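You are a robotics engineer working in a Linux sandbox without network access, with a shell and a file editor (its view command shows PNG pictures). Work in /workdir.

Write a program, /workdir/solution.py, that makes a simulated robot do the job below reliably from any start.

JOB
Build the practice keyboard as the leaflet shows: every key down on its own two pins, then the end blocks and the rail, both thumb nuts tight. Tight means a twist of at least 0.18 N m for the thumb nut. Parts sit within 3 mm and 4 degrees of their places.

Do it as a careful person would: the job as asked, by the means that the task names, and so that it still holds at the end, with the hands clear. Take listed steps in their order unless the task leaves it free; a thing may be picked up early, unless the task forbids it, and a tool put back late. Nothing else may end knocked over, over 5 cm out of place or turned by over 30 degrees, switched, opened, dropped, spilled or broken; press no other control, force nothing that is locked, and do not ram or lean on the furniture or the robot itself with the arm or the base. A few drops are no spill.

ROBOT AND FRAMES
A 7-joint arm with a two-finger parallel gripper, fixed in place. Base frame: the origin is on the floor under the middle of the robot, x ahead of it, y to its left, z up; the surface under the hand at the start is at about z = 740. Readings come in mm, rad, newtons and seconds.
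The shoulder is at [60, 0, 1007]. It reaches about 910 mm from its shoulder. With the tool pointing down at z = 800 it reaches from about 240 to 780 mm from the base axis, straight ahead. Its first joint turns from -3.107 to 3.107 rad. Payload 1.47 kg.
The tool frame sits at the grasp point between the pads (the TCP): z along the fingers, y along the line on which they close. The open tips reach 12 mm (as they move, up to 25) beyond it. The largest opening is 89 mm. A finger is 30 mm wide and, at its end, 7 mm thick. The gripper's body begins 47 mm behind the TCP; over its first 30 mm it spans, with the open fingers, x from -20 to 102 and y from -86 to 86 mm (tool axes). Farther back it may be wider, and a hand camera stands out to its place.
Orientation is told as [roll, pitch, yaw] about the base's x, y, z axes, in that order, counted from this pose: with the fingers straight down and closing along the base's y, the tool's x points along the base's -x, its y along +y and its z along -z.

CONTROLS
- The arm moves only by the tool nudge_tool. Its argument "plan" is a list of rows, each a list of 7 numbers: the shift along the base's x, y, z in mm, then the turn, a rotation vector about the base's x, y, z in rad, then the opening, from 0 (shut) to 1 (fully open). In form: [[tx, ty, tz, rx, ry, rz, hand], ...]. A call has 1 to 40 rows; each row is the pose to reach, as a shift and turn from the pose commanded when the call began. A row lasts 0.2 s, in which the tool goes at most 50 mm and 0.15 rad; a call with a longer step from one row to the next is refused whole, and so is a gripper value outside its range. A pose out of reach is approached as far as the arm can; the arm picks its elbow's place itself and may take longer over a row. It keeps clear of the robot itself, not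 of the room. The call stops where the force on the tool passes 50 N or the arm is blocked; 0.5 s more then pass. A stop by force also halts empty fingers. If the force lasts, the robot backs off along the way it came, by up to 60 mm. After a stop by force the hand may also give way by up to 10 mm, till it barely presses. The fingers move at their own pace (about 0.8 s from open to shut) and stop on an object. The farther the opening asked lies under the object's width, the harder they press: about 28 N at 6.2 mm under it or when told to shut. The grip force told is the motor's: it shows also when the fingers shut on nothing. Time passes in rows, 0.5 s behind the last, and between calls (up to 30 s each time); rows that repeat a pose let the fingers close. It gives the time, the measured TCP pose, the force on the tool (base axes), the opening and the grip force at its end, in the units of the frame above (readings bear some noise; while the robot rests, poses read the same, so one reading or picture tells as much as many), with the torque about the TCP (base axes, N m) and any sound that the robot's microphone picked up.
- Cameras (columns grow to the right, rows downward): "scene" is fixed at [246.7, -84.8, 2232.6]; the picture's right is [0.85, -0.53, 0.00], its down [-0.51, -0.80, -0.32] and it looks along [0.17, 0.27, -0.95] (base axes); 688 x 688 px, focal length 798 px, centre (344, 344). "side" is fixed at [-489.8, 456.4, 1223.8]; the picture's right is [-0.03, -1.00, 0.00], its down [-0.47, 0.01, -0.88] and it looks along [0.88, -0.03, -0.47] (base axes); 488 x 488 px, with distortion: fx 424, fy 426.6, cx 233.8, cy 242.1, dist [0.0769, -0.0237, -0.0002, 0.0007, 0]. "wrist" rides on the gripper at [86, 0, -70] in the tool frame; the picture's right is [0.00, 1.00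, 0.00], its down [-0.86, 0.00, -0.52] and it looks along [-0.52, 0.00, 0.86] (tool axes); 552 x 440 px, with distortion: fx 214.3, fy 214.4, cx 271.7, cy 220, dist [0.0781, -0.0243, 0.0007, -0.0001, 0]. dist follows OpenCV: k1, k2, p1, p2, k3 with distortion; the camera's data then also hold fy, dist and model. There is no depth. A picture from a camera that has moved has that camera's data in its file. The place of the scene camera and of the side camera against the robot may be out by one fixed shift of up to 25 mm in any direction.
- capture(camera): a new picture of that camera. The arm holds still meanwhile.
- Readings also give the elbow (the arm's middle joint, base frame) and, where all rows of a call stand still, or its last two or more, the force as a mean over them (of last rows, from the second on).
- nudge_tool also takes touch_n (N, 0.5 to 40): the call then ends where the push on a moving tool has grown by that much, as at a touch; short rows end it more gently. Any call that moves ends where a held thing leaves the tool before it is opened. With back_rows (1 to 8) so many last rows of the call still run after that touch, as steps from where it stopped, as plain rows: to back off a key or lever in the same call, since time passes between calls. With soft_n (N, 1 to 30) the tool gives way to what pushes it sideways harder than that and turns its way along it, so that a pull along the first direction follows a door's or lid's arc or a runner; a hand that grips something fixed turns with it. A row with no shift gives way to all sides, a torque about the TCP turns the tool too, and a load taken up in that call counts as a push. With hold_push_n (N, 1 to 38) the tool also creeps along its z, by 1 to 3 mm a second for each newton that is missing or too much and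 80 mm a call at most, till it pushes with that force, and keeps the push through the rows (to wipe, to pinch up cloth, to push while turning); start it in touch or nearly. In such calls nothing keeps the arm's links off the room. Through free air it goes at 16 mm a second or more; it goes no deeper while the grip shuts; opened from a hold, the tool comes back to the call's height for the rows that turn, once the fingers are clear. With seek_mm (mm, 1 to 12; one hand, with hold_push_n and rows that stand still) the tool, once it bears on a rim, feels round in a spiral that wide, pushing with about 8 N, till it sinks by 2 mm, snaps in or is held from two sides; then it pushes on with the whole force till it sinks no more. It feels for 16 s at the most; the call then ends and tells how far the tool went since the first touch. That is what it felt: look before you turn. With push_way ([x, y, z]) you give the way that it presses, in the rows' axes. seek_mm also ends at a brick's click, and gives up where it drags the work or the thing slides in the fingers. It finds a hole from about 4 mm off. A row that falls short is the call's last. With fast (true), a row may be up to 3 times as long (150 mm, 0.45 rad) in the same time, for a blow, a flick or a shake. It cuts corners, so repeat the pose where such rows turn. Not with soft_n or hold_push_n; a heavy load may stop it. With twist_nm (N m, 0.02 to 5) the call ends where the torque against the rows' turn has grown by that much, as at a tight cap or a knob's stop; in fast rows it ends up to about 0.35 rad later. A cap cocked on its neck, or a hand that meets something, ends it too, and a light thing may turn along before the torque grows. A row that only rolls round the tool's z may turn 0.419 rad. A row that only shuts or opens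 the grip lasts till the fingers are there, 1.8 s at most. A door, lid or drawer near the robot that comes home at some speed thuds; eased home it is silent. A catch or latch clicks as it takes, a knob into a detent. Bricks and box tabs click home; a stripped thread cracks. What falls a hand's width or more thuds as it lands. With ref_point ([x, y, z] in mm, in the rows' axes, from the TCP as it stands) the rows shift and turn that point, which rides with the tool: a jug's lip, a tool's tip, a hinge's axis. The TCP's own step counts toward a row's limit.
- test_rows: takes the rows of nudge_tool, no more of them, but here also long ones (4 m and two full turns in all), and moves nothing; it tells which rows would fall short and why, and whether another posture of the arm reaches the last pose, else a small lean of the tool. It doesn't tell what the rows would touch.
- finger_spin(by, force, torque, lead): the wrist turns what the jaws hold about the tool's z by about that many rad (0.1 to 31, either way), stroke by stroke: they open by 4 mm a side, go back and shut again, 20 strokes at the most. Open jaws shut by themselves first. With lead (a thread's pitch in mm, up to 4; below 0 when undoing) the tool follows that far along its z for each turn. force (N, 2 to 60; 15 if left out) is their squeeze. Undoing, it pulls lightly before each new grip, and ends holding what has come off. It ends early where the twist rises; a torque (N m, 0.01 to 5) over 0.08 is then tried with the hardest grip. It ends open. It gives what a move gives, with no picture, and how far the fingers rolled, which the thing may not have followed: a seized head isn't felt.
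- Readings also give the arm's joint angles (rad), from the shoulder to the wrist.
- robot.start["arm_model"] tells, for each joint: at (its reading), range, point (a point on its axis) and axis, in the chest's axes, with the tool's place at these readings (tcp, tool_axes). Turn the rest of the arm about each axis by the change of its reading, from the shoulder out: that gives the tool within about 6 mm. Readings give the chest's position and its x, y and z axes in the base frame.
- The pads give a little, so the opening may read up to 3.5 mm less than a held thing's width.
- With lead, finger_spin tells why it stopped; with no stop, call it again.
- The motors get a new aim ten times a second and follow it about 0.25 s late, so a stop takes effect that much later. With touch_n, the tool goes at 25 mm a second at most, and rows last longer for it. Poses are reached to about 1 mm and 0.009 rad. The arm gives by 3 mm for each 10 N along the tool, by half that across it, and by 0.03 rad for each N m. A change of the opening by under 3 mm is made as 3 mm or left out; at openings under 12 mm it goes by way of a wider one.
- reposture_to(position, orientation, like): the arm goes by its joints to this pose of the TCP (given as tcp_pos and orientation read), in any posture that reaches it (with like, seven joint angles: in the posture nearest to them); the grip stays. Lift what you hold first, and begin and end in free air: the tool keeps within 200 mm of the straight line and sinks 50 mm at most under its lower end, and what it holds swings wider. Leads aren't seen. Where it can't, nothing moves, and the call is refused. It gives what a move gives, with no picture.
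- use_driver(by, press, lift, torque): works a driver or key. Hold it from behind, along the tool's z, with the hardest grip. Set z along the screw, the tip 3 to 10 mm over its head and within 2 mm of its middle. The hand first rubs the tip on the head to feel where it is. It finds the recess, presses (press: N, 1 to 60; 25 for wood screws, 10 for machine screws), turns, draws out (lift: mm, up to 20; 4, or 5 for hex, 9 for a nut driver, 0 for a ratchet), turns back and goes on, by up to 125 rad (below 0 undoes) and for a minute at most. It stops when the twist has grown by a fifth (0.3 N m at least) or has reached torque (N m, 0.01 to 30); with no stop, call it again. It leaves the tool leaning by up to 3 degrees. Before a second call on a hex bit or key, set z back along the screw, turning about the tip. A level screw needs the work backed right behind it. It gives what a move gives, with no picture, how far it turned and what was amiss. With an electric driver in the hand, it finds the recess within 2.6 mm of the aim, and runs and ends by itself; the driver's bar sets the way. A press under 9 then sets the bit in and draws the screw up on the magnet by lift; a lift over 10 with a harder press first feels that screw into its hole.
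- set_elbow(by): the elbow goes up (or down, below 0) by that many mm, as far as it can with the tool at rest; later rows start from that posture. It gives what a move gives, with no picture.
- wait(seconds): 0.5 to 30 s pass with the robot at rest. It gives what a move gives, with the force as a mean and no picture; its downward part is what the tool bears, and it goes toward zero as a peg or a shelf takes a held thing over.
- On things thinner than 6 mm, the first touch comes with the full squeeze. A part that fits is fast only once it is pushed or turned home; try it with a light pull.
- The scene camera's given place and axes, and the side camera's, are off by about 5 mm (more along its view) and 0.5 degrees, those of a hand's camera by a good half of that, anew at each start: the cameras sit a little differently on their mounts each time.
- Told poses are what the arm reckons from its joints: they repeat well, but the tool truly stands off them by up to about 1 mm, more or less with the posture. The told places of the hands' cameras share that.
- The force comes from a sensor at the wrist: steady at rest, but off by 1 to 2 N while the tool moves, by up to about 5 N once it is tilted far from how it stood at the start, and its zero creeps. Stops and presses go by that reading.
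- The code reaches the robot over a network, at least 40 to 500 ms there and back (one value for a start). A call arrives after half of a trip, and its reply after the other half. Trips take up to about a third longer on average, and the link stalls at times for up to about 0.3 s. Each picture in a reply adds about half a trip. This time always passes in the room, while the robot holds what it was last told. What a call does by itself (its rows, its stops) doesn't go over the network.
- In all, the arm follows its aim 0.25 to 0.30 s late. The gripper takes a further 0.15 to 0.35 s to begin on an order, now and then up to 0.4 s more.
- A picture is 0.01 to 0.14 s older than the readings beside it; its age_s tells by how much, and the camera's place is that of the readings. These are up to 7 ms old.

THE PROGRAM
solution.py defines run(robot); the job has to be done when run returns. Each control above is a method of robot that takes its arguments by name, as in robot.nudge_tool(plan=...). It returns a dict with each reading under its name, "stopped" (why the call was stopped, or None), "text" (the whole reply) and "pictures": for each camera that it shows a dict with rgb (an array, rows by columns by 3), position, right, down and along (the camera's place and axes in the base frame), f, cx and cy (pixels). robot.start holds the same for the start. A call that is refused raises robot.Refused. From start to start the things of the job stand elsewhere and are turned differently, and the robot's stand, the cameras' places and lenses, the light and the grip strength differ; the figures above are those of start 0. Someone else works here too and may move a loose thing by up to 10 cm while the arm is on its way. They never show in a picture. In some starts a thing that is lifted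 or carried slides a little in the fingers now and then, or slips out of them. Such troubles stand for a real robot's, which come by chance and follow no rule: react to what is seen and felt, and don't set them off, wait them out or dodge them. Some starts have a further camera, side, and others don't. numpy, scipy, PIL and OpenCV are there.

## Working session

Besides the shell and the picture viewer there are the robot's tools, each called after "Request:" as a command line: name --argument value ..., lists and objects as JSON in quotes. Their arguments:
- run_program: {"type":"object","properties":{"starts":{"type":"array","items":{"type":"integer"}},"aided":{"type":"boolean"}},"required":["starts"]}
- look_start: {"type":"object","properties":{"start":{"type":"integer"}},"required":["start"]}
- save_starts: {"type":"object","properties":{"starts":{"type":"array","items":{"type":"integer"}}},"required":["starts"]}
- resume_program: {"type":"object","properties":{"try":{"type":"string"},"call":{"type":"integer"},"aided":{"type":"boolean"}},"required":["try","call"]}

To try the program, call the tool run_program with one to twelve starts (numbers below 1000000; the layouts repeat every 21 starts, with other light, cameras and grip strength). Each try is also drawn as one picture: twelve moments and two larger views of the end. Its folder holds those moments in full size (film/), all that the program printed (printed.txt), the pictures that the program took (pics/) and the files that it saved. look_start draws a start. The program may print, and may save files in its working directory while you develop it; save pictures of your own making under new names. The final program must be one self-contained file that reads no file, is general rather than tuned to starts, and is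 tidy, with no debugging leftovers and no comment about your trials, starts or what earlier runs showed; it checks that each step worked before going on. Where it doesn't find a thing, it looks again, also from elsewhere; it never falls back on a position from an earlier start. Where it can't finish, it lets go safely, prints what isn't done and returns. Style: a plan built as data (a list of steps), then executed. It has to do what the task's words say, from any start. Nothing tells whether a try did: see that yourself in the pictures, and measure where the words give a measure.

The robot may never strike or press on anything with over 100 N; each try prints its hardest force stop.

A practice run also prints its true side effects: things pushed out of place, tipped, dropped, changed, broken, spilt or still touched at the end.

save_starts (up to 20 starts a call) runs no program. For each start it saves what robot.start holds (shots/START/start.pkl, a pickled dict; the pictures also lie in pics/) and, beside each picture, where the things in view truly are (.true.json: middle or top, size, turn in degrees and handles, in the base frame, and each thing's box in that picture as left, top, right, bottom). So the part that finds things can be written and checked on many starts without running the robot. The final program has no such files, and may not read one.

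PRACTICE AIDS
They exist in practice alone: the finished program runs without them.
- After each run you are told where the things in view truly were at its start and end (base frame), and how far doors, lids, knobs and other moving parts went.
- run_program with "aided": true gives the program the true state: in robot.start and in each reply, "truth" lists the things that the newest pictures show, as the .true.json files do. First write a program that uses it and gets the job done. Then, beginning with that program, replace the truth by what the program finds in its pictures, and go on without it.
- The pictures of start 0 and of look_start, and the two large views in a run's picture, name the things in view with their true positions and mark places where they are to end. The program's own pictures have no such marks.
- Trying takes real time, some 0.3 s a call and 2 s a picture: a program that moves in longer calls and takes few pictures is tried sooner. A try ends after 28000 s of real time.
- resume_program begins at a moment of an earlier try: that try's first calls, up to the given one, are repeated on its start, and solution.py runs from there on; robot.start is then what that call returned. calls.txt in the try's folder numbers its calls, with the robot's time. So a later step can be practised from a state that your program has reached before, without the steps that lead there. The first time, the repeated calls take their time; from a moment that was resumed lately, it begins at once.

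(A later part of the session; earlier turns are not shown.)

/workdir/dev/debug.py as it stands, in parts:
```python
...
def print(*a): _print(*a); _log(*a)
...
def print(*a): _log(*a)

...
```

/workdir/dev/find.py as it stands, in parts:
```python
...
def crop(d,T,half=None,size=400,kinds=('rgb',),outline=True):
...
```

View /workdir/pics/final39.png

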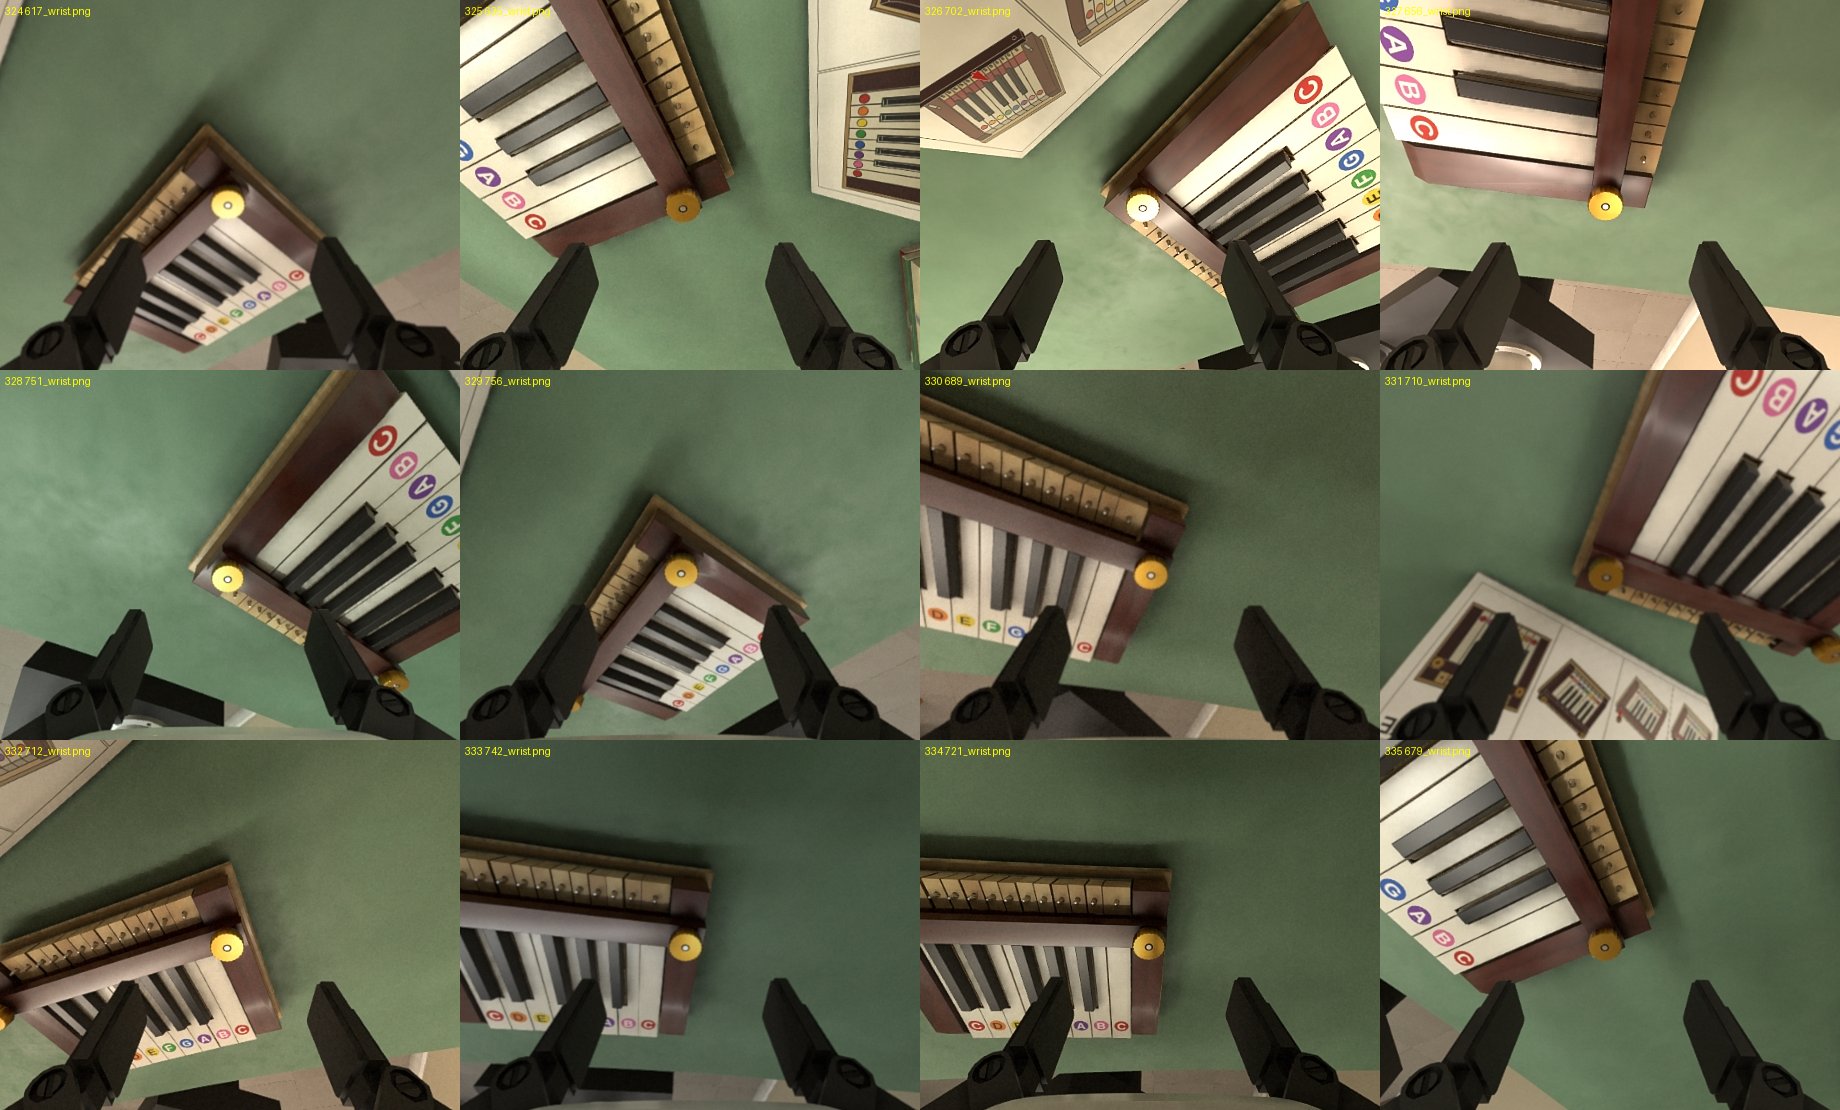

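```bash
cd /workdir && python3 - <<'E'
from PIL import Image, ImageDraw
import glob,re
W=Image.new('RGB',(4*400,3*300))
for i,s in enumerate(range(324,336)):
    calls=[l.split() for l in open(f'runs/039_start{s}/calls.txt') if l[0].isdigit()]
    caps=[int(c[0]) for c in calls if c[-1]=='capture']
    spins=[int(c[0]) for c in calls if c[-1]=='finger_spin']
    gap=max(range(1,len(spins)),key=lambda k:spins[k]-spins[k-1])
    nxt=[k for k,c in enumerate(caps) if c>spins[gap-1]][0]
    fs=sorted(glob.glob(f'runs/039_start{s}/pics/*.png'),key=lambda f:int(f.split('/')[-1].split('_')[0]))
    f=fs[nxt-len(caps)]
    print(s,spins,f)
    im=Image.open(f).convert('RGB').crop((76,40,476,340))
    ImageDraw.Draw(im).text((5,5),f'{s} {f.split("/")[-1]}',fill='yellow')
    W.paste(im,((i%4)*400,(i//4)*300))
W.save('pics/final39_left.png')
fs=sorted(glob.glob('runs/039_start333/pics/*.png'),key=lambda f:int(f.split('/')[-1].split('_')[0]))[-20:]
W=Image.new('RGB',(5*330,4*264))
for i,f in enumerate(fs):
    im=Image.open(f).convert('RGB').resize((330,264)); ImageDraw.Draw(im).text((5,5),f.split('/')[-1],fill='yellow'); W.paste(im,((i%5)*330,(i//5)*264))
W.save('pics/final39_333.png')
E
grep -n "def tighten" -A42 solution.py
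```

```text
324 [522, 523, 524, 525, 552, 553, 554, 555] runs/039_start324/pics/584_wrist.png
325 [540, 541, 542, 543, 571, 572, 573, 574] runs/039_start325/pics/602_wrist.png
326 [609, 610, 611, 612, 638, 639, 640, 641] runs/039_start326/pics/670_wrist.png
327 [557, 558, 559, 560, 592, 593, 594, 595] runs/039_start327/pics/618_wrist.png
328 [635, 636, 637, 638, 687, 688, 689, 690] runs/039_start328/pics/697_wrist.png
329 [658, 659, 660, 661, 687, 688, 689, 690] runs/039_start329/pics/725_wrist.png
330 [595, 596, 597, 598, 626, 627, 628, 629] runs/039_start330/pics/655_wrist.png
331 [616, 617, 618, 619, 647, 648, 649, 650] runs/039_start331/pics/677_wrist.png
332 [588, 589, 590, 591, 646, 647, 648, 649] runs/039_start332/pics/651_wrist.png
333 [534, 535, 536, 537, 676, 677, 678, 679] runs/039_start333/pics/594_wrist.png
334 [624, 625, 626, 627, 655, 656, 657, 658] runs/039_start334/pics/688_wrist.png
335 [577, 578, 579, 580, 611, 612, 613, 614, 615, 616] runs/039_start335/pics/640_wrist.png
2017:    def tighten(self):
2018-        """Spins the nut between the jaws down till it has twice stood up to the twist."""
2019-        firm = 0
2020-        for torque in NUT_TORQUES:
2021-            self.arm.note(self.robot.finger_spin(by=31, torque=torque, lead=NUT_PITCH))
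2022-            firm = firm + 1 if "torque asked for" in (self.arm.reply["stopped"] or "") else 0
2023-            if firm == 2:
2024-                return
2025-        raise Trouble("it does not get tight")
2026-
2027-    def let_go(self):
2028-        self.arm.jaws(self.arm.opening + 6)
2029-        self.arm.move(raised(self.arm.aim, 20), step=10)
2030-        self.arm.aim_jaws(FULL_OPENING)
2031-        self.arm.rise_to(self.skyline + HEADROOM)
2032-
2033-    def touch(self, surface, forces=(5,)):
2034-        """Presses on a level surface with the shut fingers, harder while it stands proud; gives by how much it does."""
2035-        tool = surface @ pose((0, 0, tip_depth(0))) @ HOLD
2036-        self.arm.aim_jaws(0)
2037-        self.travel(self.over(tool))
2038-        self.arm.move(raised(tool, 30), step=12)
2039-        for force in forces:
2040-            self.arm.feel_to(raised(tool, -7), force, 3)
2041-            proud = (self.arm.tool - tool)[2, 3]
2042-            if proud < 1.5:
2043-                break
2044-        self.arm.move(raised(tool, 30), self.over(tool), step=20)
2045-        return proud
2046-
2047-    def press_home(self, step):
2048-        """Presses the part down; gives how high it then stands over its seat."""
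2049-        return self.touch(self.bed @ step.seat @ pose((0, 0, max(box[5] for box in step.shape.boxes))), (5, 15))
2050-
2051-    def seen_in_place(self, step):
2052-        """Whether the wrist camera shows the step's part in its seat."""
2053-        view = self.wrist_view()
2054-        view.solids.append((self.bed @ step.seat, grown(step.shape.boxes, 1)))
2055-        if not self.measure_bed(view):
2056-            return False
2057-        view.solids.pop()
2058-        seat = self.bed @ step.seat
2059-        T, share = refine(view, step.shape, seat, IN_SEAT)
```

View /workdir/pics/final39_left.png

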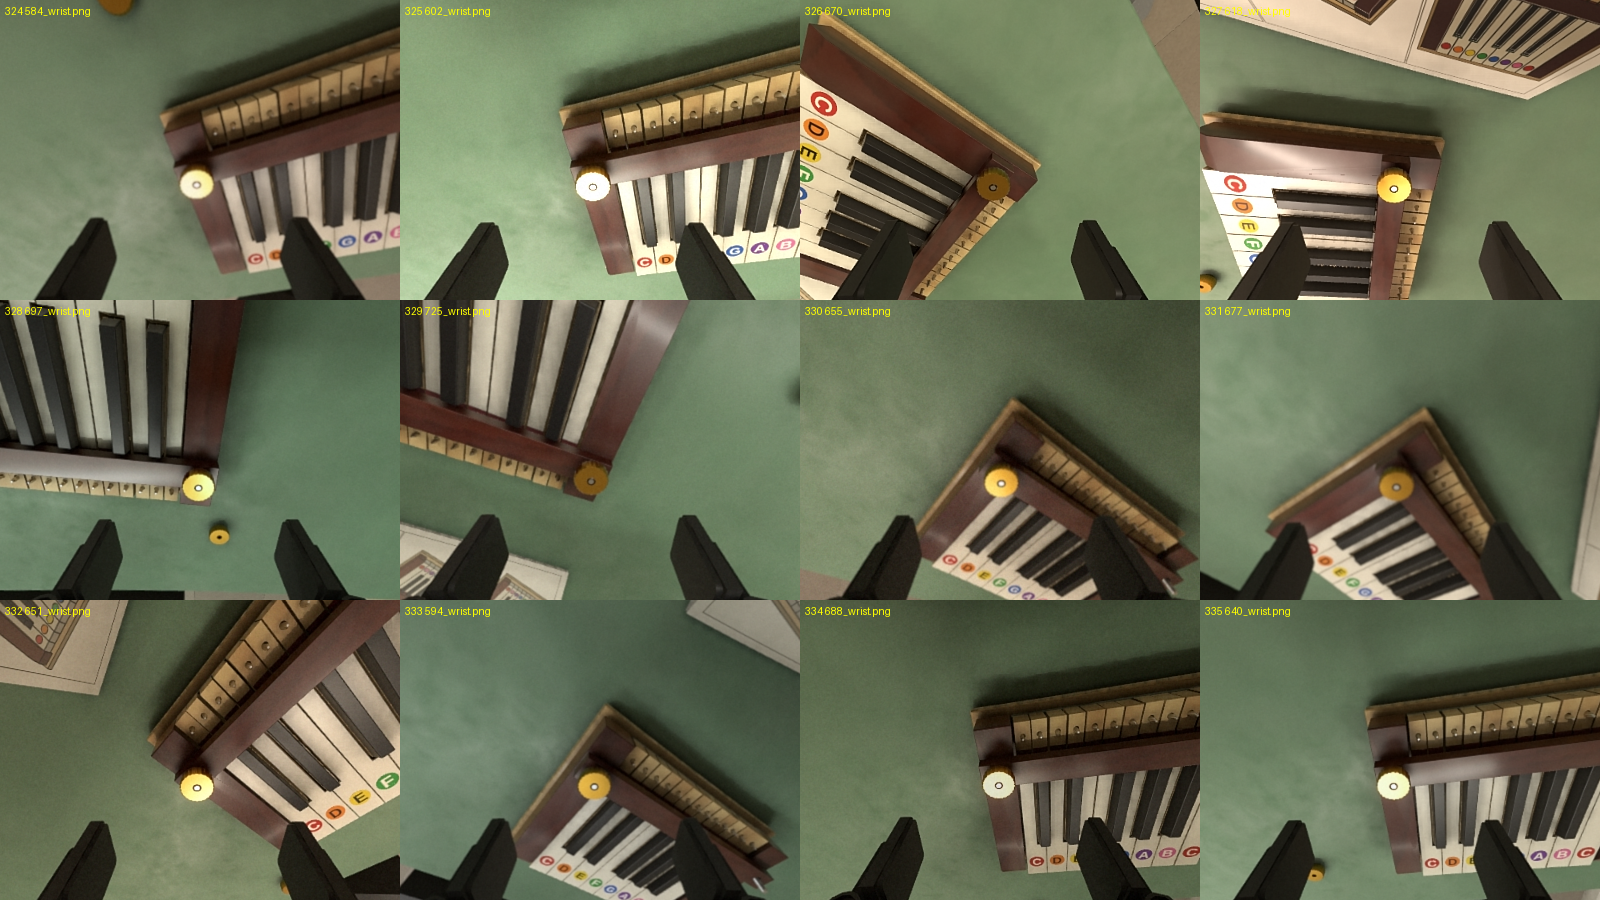

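View /workdir/pics/final39_333.png

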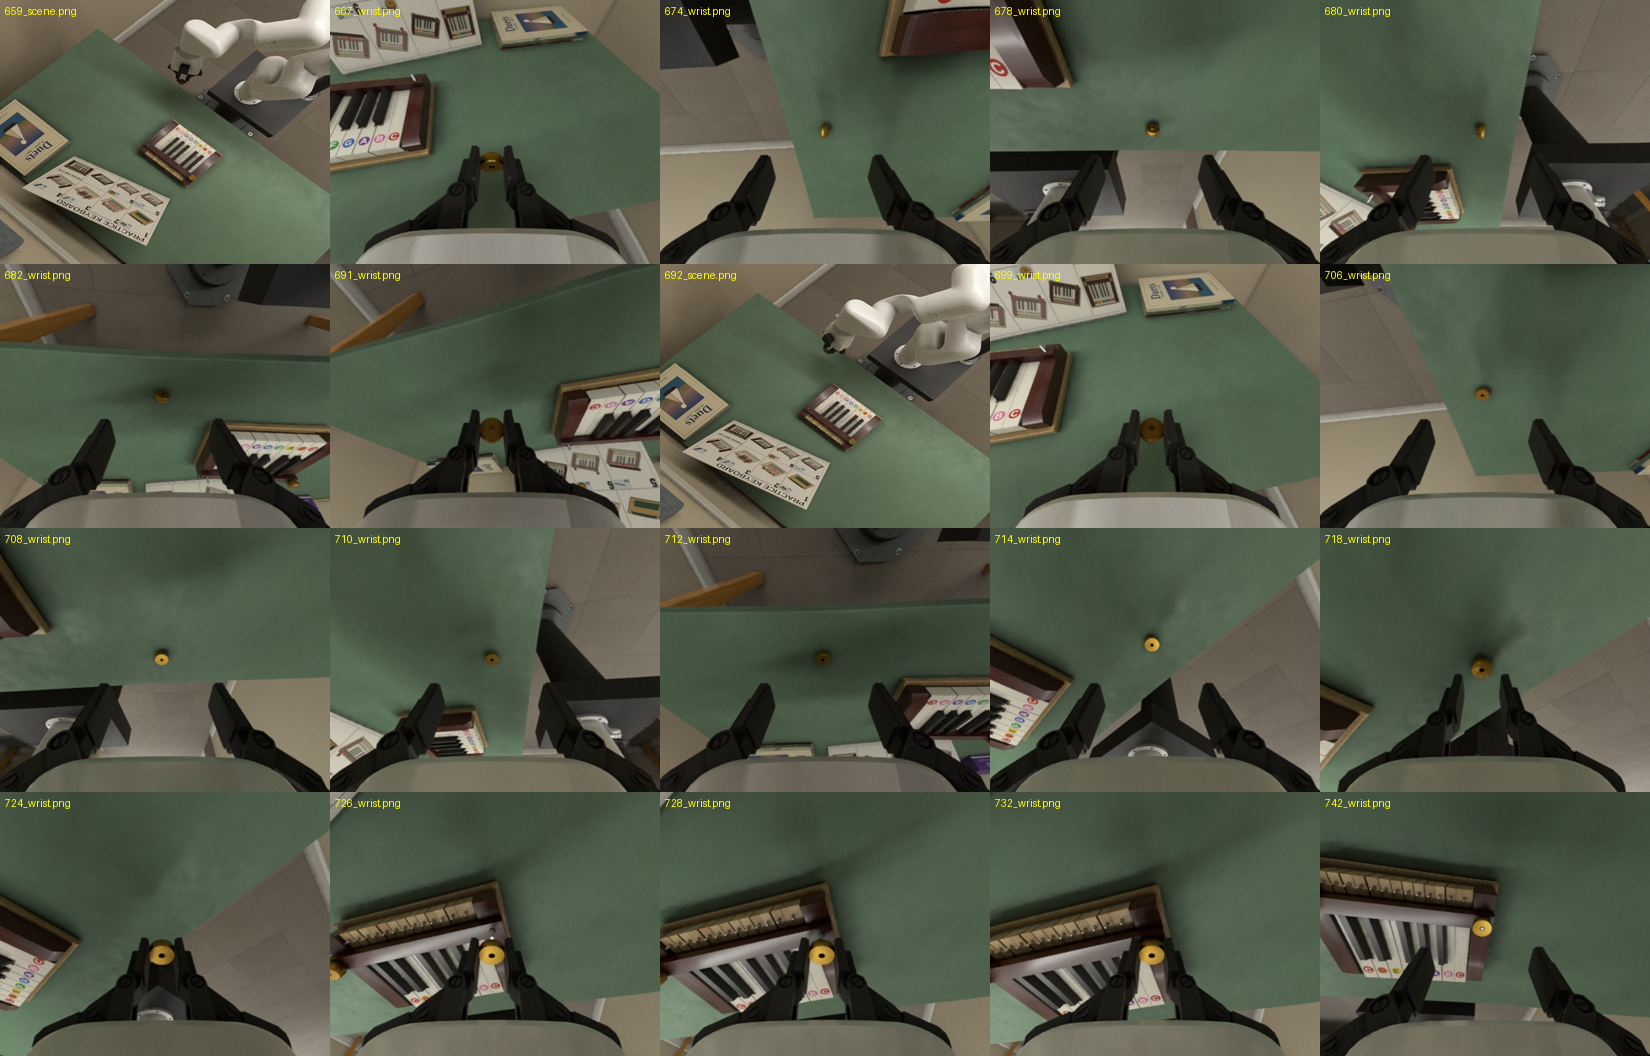

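```bash
cd /workdir && python3 - <<'E'
from PIL import Image, ImageDraw
import glob
fs=sorted(glob.glob('runs/039_start333/pics/*.png'),key=lambda f:int(f.split('/')[-1].split('_')[0]))
fs=[f for f in fs if 555<=int(f.split('/')[-1].split('_')[0])<=659]
print(len(fs))
W=Image.new('RGB',(6*300,((len(fs)+5)//6)*240))
for i,f in enumerate(fs):
    im=Image.open(f).convert('RGB')
    im=im.crop((126,90,426,330)) if 'wrist' in f else im.resize((300,240))
    ImageDraw.Draw(im).text((5,5),f.split('/')[-1],fill='yellow'); W.paste(im,((i%6)*300,(i//6)*240))
W.save('pics/final39_333b.png')
E
grep -n "NUT_TORQUES =" solution.py
```

```text
36
1113:NUT_TORQUES = (0.28,) * 4 + (0.25,) * 3 + (0.22,) * 4       # asked for in turn, as weak fingers slip
```

View /workdir/pics/final39_333b.png

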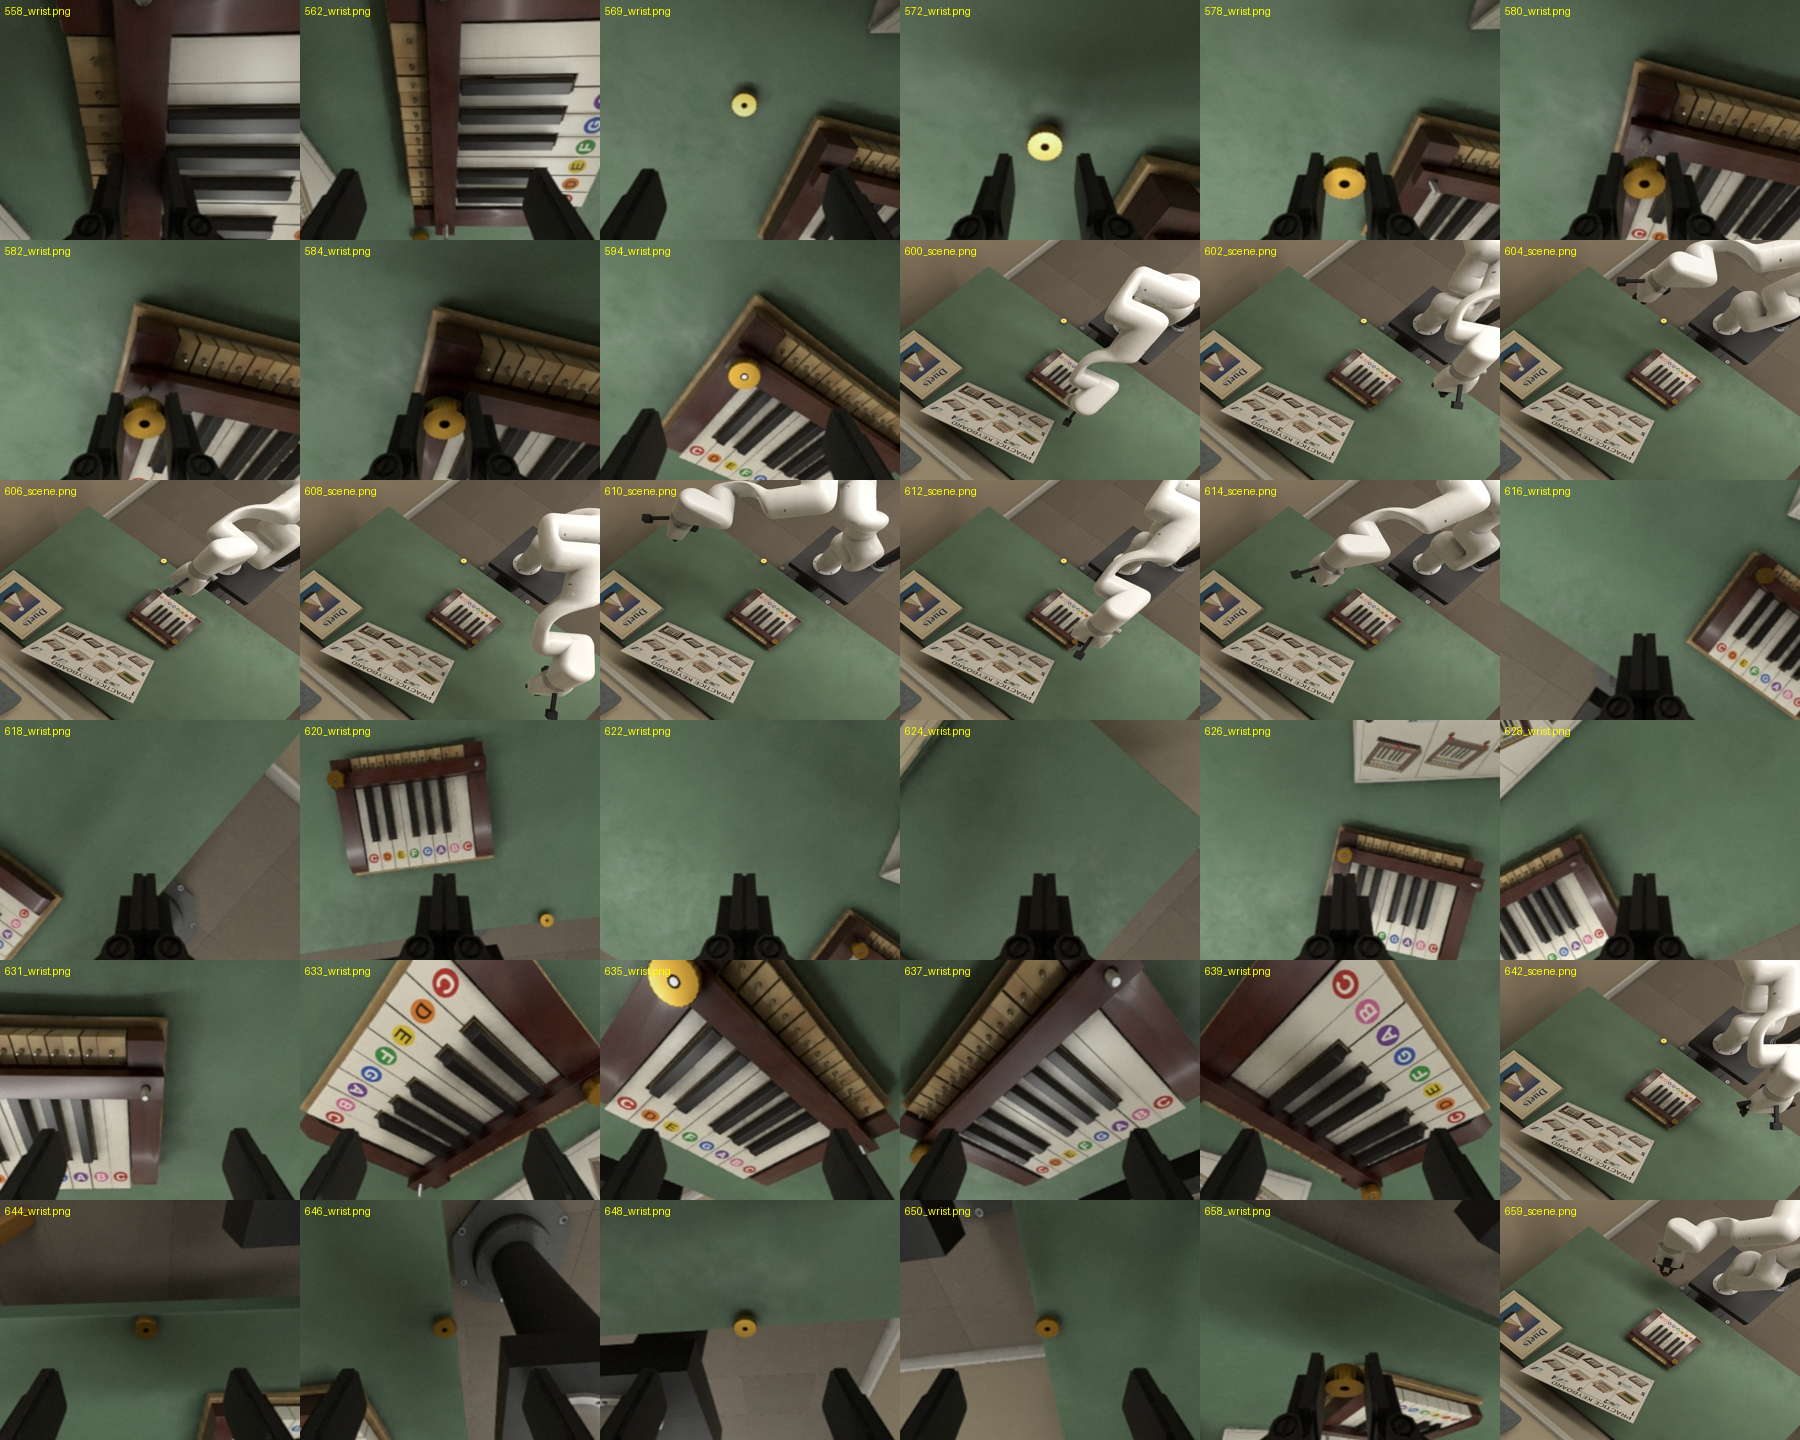

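```bash
cd /workdir && grep -n "^def \|^class \|    def " solution.py | awk -F: '{printf "%s:%s; ", $1, $2}' | sed 's/    def //g; s/def //g' | sed -E 's/\([^;]*;/;/g' | fold -w 4000; echo; grep -n "is to be seen upright" -B32 -A6 solution.py
```

```text
19:class Trouble; 25:pose; 33:flat; 37:nudged; 42:raised; 46:apply; 50:turn_of; 54:yaw_of; 58:tilt_of; 62:levelled; 66:wrap; 70:apart; 74:between; 80:lattice; 84:on_level; 88:grown; 92:inside; 97:box_points; 110:class Shape; 131:__post_init__; 146:half_length; 149:body; 153:skin; 174:distance; 178:propped; 183:resting; 191:lying; 196:standing; 199:nearest_rest; 208:ways; 217:oblong; 221:disc; 227:drum; 233:key_probes; 242:white_key; 259:bar_probes; 329:assembled; 374:cells; 379:log_colours; 384:table_colour; 392:told_pose; 397:sample; 406:hidden; 419:class View; 422:__init__; 440:pixels; 451:project; 454:shows; 462:chance_at; 468:match; 480:polish; 490:search; 522:search_bed; 546:name_white_key; 560:find_parts; 571:table_spots; 581:find_leaflet; 583:on_sheet; 600:in_sight; 605:top_match; 615:trace; 655:adjust; 664:misses; 669:costs; 681:refine; 701:class Clues; 704:__init__; 718:    about; 737:for_any_of; 743:class Hunt; 746:__init__; 752:support; 756:    placed; 771:climb; 785:likely_axes; 810:likely_falls; 830:best_about; 832:    turned; 849:tell_way_up; 867:tip_depth; 872:hand_boxes; 882:hand_points; 889:finger_tips; 893:class Kinematics; 896:__init__; 909:forward; 920:spare_reach; 924:polar; 934:from_polar; 938:within_reach; 944:closer; 954:solve; 976:postures; 986:class Arm; 989:__init__; 995:note; 1002:follow; 1017:rows; 1021:move; 1029:feel_to; 1033:rise_to; 1039:settle; 1052:aim_jaws; 1056:jaws; 1060:path; 1081:reposture; 1092:solids; 1116:grip_on; 1121:backed_off; 1126:end_grip; 1146:class Grip; 1158:class Step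; 1168:class Builder; 1169:__init__; 1189:skyline; 1197:sag; 1202:table_map; 1208:under_bed; 1212:clutter; 1218:surfaces; 1233:map_relief; 1240:scene_view; 1247:wrist_view; 1256:aimed_at; 1263:note_table; 1270:lookouts; 1279:scene_views; 1285:wrist_views; 1292:survey; 1311:spot_leaflet; 1321:take_stock; 1329:calibrate_scene; 1339:        arrange; 1349:spot_bed; 1359:calibrate_wrist; 1379:    arrange; 1384:    mismatch; 1403:on_bed; 1406:remember; 1411:sightings; 1413:    noted; 1427:measure_loose; 1446:measure_held; 1473:measure_bed; 1477:    fitted; 1480:    fits; 1495:find_bed; 1506:look_around; 1522:suspects; 1537:hunt; 1551:find_astray; 1574:clearance; 1582:can_take; 1592:carried_points; 1598:free_way; 1610:twisted; 1618:straighten; 1635:travel; 1648:over; 1654:crowding; 1660:    share; 1669:can_grip; 1677:handy_grips; 1700:reaching_grip; 1723:        placed; 1749:examine; 1770:locate; 1781:take; 1813:held_view; 1822:note_free; 1830:setting_down; 1836:room; 1845:free_place; 1870:put_down; 1872:    past_held; 1901:best_grip; 1910:pick; 1923:retrieve; 1958:tool_for; 1962:held_height; 1967:hover; 1985:lower; 2017:tighten; 2027:let_go; 2033:touch; 2047:press_home; 2051:seen_in_place; 2064:fit; 2073:resume_tightening; 2084:recover; 2097:carry_out; 2112:persist; 2124:let_down; 2132:withdraw; 2144:key_step; 2149:make_plan; 2167:run; 
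1747-        return best
1748-
1749-    def examine(self, shape, T):
1750-        """Looks closely at a sighting; gives the part's exact pose, or None if it isn't there, and the view."""
1751-        self.arm.aim_jaws(FULL_OPENING)
1752-        for _ in range(3):
1753-            grip = next(self.handy_grips(shape, T), None)
1754-            if grip:
1755-                tool = self.over(grip.tool)
1756-            else:
1757-                aims = (self.aimed_at(T[:3, 3], twist, lean, distance) for distance in (220, 260, 310, 380)
1758-                        for twist, lean in FAR_LOOKS)
1759-                tool = next((aim for aim in aims if aim is not None), None)
1760-                if tool is None:
1761-                    return None, None
1762-            self.travel(tool)
1763-            view = self.wrist_view()
1764-            found = self.measure_loose(view, shape, T)
1765-            if found is None or apart(found, T) < 20 and (shape is not END_BLOCK or found[:2, 1] @ T[:2, 1] > 0):
1766-                break
1767-            T = found
1768-        return found, view
1769-
1770-    def locate(self, shape):
1771-        """The exact pose of an upright part of this shape, and a view of it."""
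1772-        first = None
1773-        for sighting in self.sightings(shape):
1774-            first = sighting if first is None else first
1775-            T, view = self.examine(shape, sighting)
1776-            if T is not None:
1777-                return T, view
1778-        self.astray = shape, self.bed if first is None else first
1779:        raise Trouble(f"no {shape.name} is to be seen upright on the table")
1780-
1781-    def take(self, grip):
1782-        """Shuts the jaws on a part and lifts it."""
1783-        shape, tool = grip.shape, grip.tool
1784-        others = [(kind, T) for kind, T in self.loose if apart(T, grip.part) > 20]
1785-        least, most, grip.traced = 6, grip.opening - 4, not self.astray
```

```bash
cd /workdir && sed -n '374,390p;419,580p;849,866p' solution.py
```

```text
def cells(spots):
    """The index of the spots in a map of the table."""
    return tuple(np.moveaxis(np.clip(np.round(spots / GRID).astype(int) + CELLS // 2, 0, CELLS - 1), -1, 0))


def log_colours(rgb):
    logs = np.log(cv2.GaussianBlur(rgb.astype(np.float32), (0, 0), 0.6) + 6)
    return np.dstack([logs[..., 0] - logs[..., 1], logs[..., 2] - logs[..., 1], logs[..., 1]])


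def table_colour(rgb):
    """The green of the table in this picture, against which all other colours are told."""
    colours = log_colours(rgb).reshape(-1, 3)
    lit = colours[colours[:, 2] > 3.7]
    limit = min(np.percentile(lit[:, 0], 8) + 0.07, -0.02)
    return np.median(lit[lit[:, 0] < limit], axis=0)

class View:
    """A picture with the pose of its camera and the solids that are known to be in its way."""

    def __init__(self, picture, camera, green, tool=None):
        self.image = picture["rgb"].astype(np.float32)
        self.camera, self.tool = camera, tool
        self.focal = np.array([picture["f"], picture.get("fy", picture["f"])])
        self.centre = np.array([picture["cx"], picture["cy"]]) - 0.45
        self.lens = np.array(picture.get("dist", np.zeros(5)), float)
        self.solids = []                                    # (pose, boxes)
        self.colours = log_colours(picture["rgb"]) - green.astype(np.float32)
        likely = {name: sum(np.exp(-0.5 * (((self.colours - np.float32(mean)) / np.float32(spread)) ** 2).sum(2))
                            for mean, spread in modes) for name, modes in COLOURS.items()}
        total = sum(likely.values()) + 1e-4
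        self.chance = {name: value / total for name, value in likely.items()}
        self.chance["bare"] = self.chance["wood"] + 0.7 * self.chance["flank"]
        self.chance["dot"] = 1 - self.chance["ivory"]
        brightness = self.colours[..., 2]
        around = cv2.dilate(brightness, np.ones((9, 9), np.uint8))
        self.chance["hole"] = np.clip((around - brightness) / 0.5, 0, 1) * (brightness < -0.4)

    def pixels(self, seen):
        """The pixel places of points that are given in the camera's frame."""
        depth = np.maximum(seen[..., 2], 1e-3)
        x, y = seen[..., 0] / depth, seen[..., 1] / depth
        r2 = np.minimum(x * x + y * y, 3.2)
        k1, k2, p1, p2, k3 = self.lens
        gain = 1 + r2 * (k1 + r2 * (k2 + r2 * k3))
        bent = np.stack([x * gain + 2 * p1 * x * y + p2 * (r2 + 2 * x * x),
                         y * gain + p1 * (r2 + 2 * y * y) + 2 * p2 * x * y], -1)
        return np.clip(bent * self.focal + self.centre, -1e4, 1e4)

    def project(self, points):
        return self.pixels(apply(inv(self.camera), points))

    def shows(self, points):
        uv = self.project(points)
        free = (uv > 3).all(1) & (uv < np.array(self.image.shape[1::-1]) - 4).all(1)
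        for T, boxes in self.solids:
            back = inv(T)
            free &= ~hidden(apply(back, points), apply(back, self.camera[:3, 3]), boxes)
        return free

    def chance_at(self, colour, points):
        if colour.startswith("not "):
            return 1 - self.chance_at(colour[4:], points)
        return sample(self.chance[colour], self.project(points))


def match(view, probes, places, level):
    """How well the probes fit at each of the places (x, y, yaw): from 0 to 1."""
    cos, sin = np.cos(places[:, 2:3]), np.sin(places[:, 2:3])
    score = np.ones(len(places))
    for colour, points in probes:
        x, y, z = points.T
        world = np.stack([places[:, :1] + cos * x - sin * y, places[:, 1:2] + sin * x + cos * y,
                          np.broadcast_to(level + z, (len(places), len(z)))], -1)
        score *= 0.02 + view.chance_at(colour, world.astype(np.float32)).mean(1)
    return score ** (1 / len(probes))


def polish(view, probes, place, level, steps=((3, 0.04), (2, 0.025), (1.5, 0.015), (1, 0.01), (0.7, 0.005))):
    """Climbs to the best match near a place, by steps of (shift, turn)."""
    for shift, turn in steps:
        places = place + lattice(*[np.arange(-2, 3)] * 3) * (shift, shift, turn)
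        scores = match(view, probes, places, level)
        weights = np.exp((scores - scores.max()) / 0.004)
        place = weights @ places / weights.sum()
    return scores.max(), place


def search(view, shape, level, spots):
    """The poses at which the shape lies on the table, with its anchor among the spots; best first."""
    colour, anchor_y = shape.anchor
    spots = spots[view.chance_at(colour, on_level(spots, level + shape.height)) > 0.45]
    spots = spots[::len(spots) // 2500 + 1]
    yaws = np.zeros(1) if shape is THUMB_NUT else np.arange(0, 2 * np.pi if anchor_y else np.pi, np.radians(5))
    if shape is THUMB_NUT:
        spots = (spots[:, None] + lattice((-4, 4), (-4, 4))).reshape(-1, 2)
    if not len(spots):
        return []
    places = np.vstack([np.c_[spots + anchor_y * np.array([np.sin(yaw), -np.cos(yaw)]), np.full(len(spots), yaw)]
                        for yaw in yaws])
    rough = [(name, points[::len(points) // 6 + 1]) for name, points in shape.probes]
    scores = np.concatenate([match(view, rough, chunk, level) for chunk in np.array_split(places, len(yaws))])
    anchors = np.tile(spots, (len(yaws), 1))
    found = []
    for _ in range(30):
        best = scores.argmax()
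        if scores[best] < 0.6 * shape.least_match:
            break
        scores[norm(anchors - anchors[best], axis=1) < max(16, shape.width)] = 0
        score, (x, y, yaw) = polish(view, shape.probes, places[best], level)
        if score > shape.least_match:
            found.append((score, flat(x, y, level, yaw)))
    kept = []
    for score, T in sorted(found, key=lambda hit: -hit[0]):
        offsets = [np.abs(apply(inv(other), T[:3, 3])) for _, other in kept]
        if all(x > 15 or y > shape.half_length + 8 for x, y, _ in offsets):
            kept.append((score, T))
    return kept


def search_bed(view, keyboard, level, spots):
    """The best match and pose of the keyboard, as far as it is built, among the spots."""
    faces = [(colour, np.array(corners)) for colour, corners, *_ in keyboard.faces]
    groups = {}
    for x, y in lattice(np.arange(-122, 123, 6.1), np.arange(-95, 96, 9.5)):
        depths = [cv2.pointPolygonTest(corners[:, :2].astype(np.float32), (x, y), True) for _, corners in faces]
        over = [(corners[0, 2], -depth, colour) for depth, (colour, corners) in zip(depths, faces) if depth > -2]
        z, outside, colour = max(over)
        if outside < -3:
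            groups.setdefault((colour, y > 0), []).append((x, y, z))
    rim = np.vstack([lattice((-140, 140), np.linspace(-90, 90, 5), [BOARD_TOP]),
                     lattice(np.linspace(-110, 110, 5), (-113, 113), [BOARD_TOP])])
    chance = np.random.default_rng(0)
    probes = [(colour, chance.permutation(points)[:40]) for (colour, _), points in groups.items() if len(points) > 12]
    probes += [("green", chance.permutation(rim))] * 2
    rough = [(colour, points[:7]) for colour, points in probes[:-1]]
    places = np.vstack([np.c_[spots, np.full(len(spots), yaw)] for yaw in np.arange(0, 2 * np.pi, 0.09)])
    scores = np.concatenate([match(view, rough, chunk, level) for chunk in np.array_split(places, 70)])
    steps = ((5, 0.05), (3, 0.025), (2, 0.015), (1, 0.01))
    score, (x, y, yaw) = max((polish(view, probes, places[i], level, steps) for i in np.argsort(-scores)[:5]),
                             key=lambda hit: hit[0])
    return score, flat(x, y, level, yaw)


def name_white_key(view, T):
    """Which white key lies at T, by the hue of its dot and by its outline, and its pose."""
    guesses = []
    for key in WHITE_KEYS.values():
        place, share = refine(view, key, T, ON_TABLE, (4, 2.5, 1.5))
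        head, hue = key.dot
        dot, ivory = (np.median(sample(view.colours, view.project(apply(place, spots))), axis=0)
                      for spots in (disc(head, -73.3, 20, 6.2, 16), lattice((-2, 2), np.linspace(-55, 35, 8), [20])))
        red, blue, _ = dot - ivory
        misfit = abs(wrap(np.arctan2(blue, red) - np.radians(hue))) - 2.5 * share
        guesses.append((misfit, key, levelled(place, T[2, 3])))
    return min(guesses, key=lambda guess: guess[0])[1:]


def find_parts(view, shapes, level, spots):
    """The parts of these shapes that lie on the table among the spots, as (shape, pose)."""
    parts = []
    if any(shape.dot for shape in shapes):
        parts += [name_white_key(view, T) for _, T in search(view, WHITE_KEY, level, spots)]
    for shape in shapes:
        if not shape.dot:
            parts += [(shape, T) for _, T in search(view, shape, level, spots)]
    return [(shape, T) for shape, T in parts if shape in shapes]


def table_spots(view, level):
    """The spots at which the view shows a large patch of the table's green."""
    green = cv2.morphologyEx((view.chance["green"] > 0.8).astype(np.uint8), cv2.MORPH_OPEN, np.ones((7, 7)))
    _, labels, stats, _ = cv2.connectedComponentsWithStats(green)
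    areas = stats[1:, cv2.CC_STAT_AREA]
    patches = np.isin(labels, 1 + np.flatnonzero(areas > 0.15 * areas.max(initial=20000)))
    spots = SPOTS[sample(np.float32(patches), view.project(on_level(SPOTS, level))) > 0.5]
    return spots[view.shows(on_level(spots, level))]


def tell_way_up(views, shape, T, level):
    """The pose of a part of one colour that lies on the table about T, by the edges of its upper face."""
    x, y, _ = apply(T, (0, 0, shape.height / 2))
    fits = []
    for (k, faces), turn in product({0: shape.faces, **shape.other_faces}.items(), (0, np.pi)):
        place = flat(x, y, level, np.arctan2(-T[0, 1], T[1, 1]) + turn)
        fits.append(adjust(views, Shape(shape.name, shape.stuff, shape.boxes, faces),
                           lambda v: place @ nudged(v) @ shape.lying[k], LYING, REACHES))
    return max(fits, key=lambda fit: fit[2])[0]

# ---------------------------------------------------------------------------- the arm

DOWN = np.diag([-1.0, 1.0, -1.0, 1.0])                      # the tool at orientation [0, 0, 0]
FULL_OPENING = 89.0
ROW_SHIFT, ROW_TURN, MOST_ROWS = 45.0, 0.135, 40
CAMERA_MOUNT = pose((86.25, 0, -70), turn_of(np.array([[0, -0.8559, -0.5172], [1, 0, 0], [0, -0.5172, 0.8559]])))
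```

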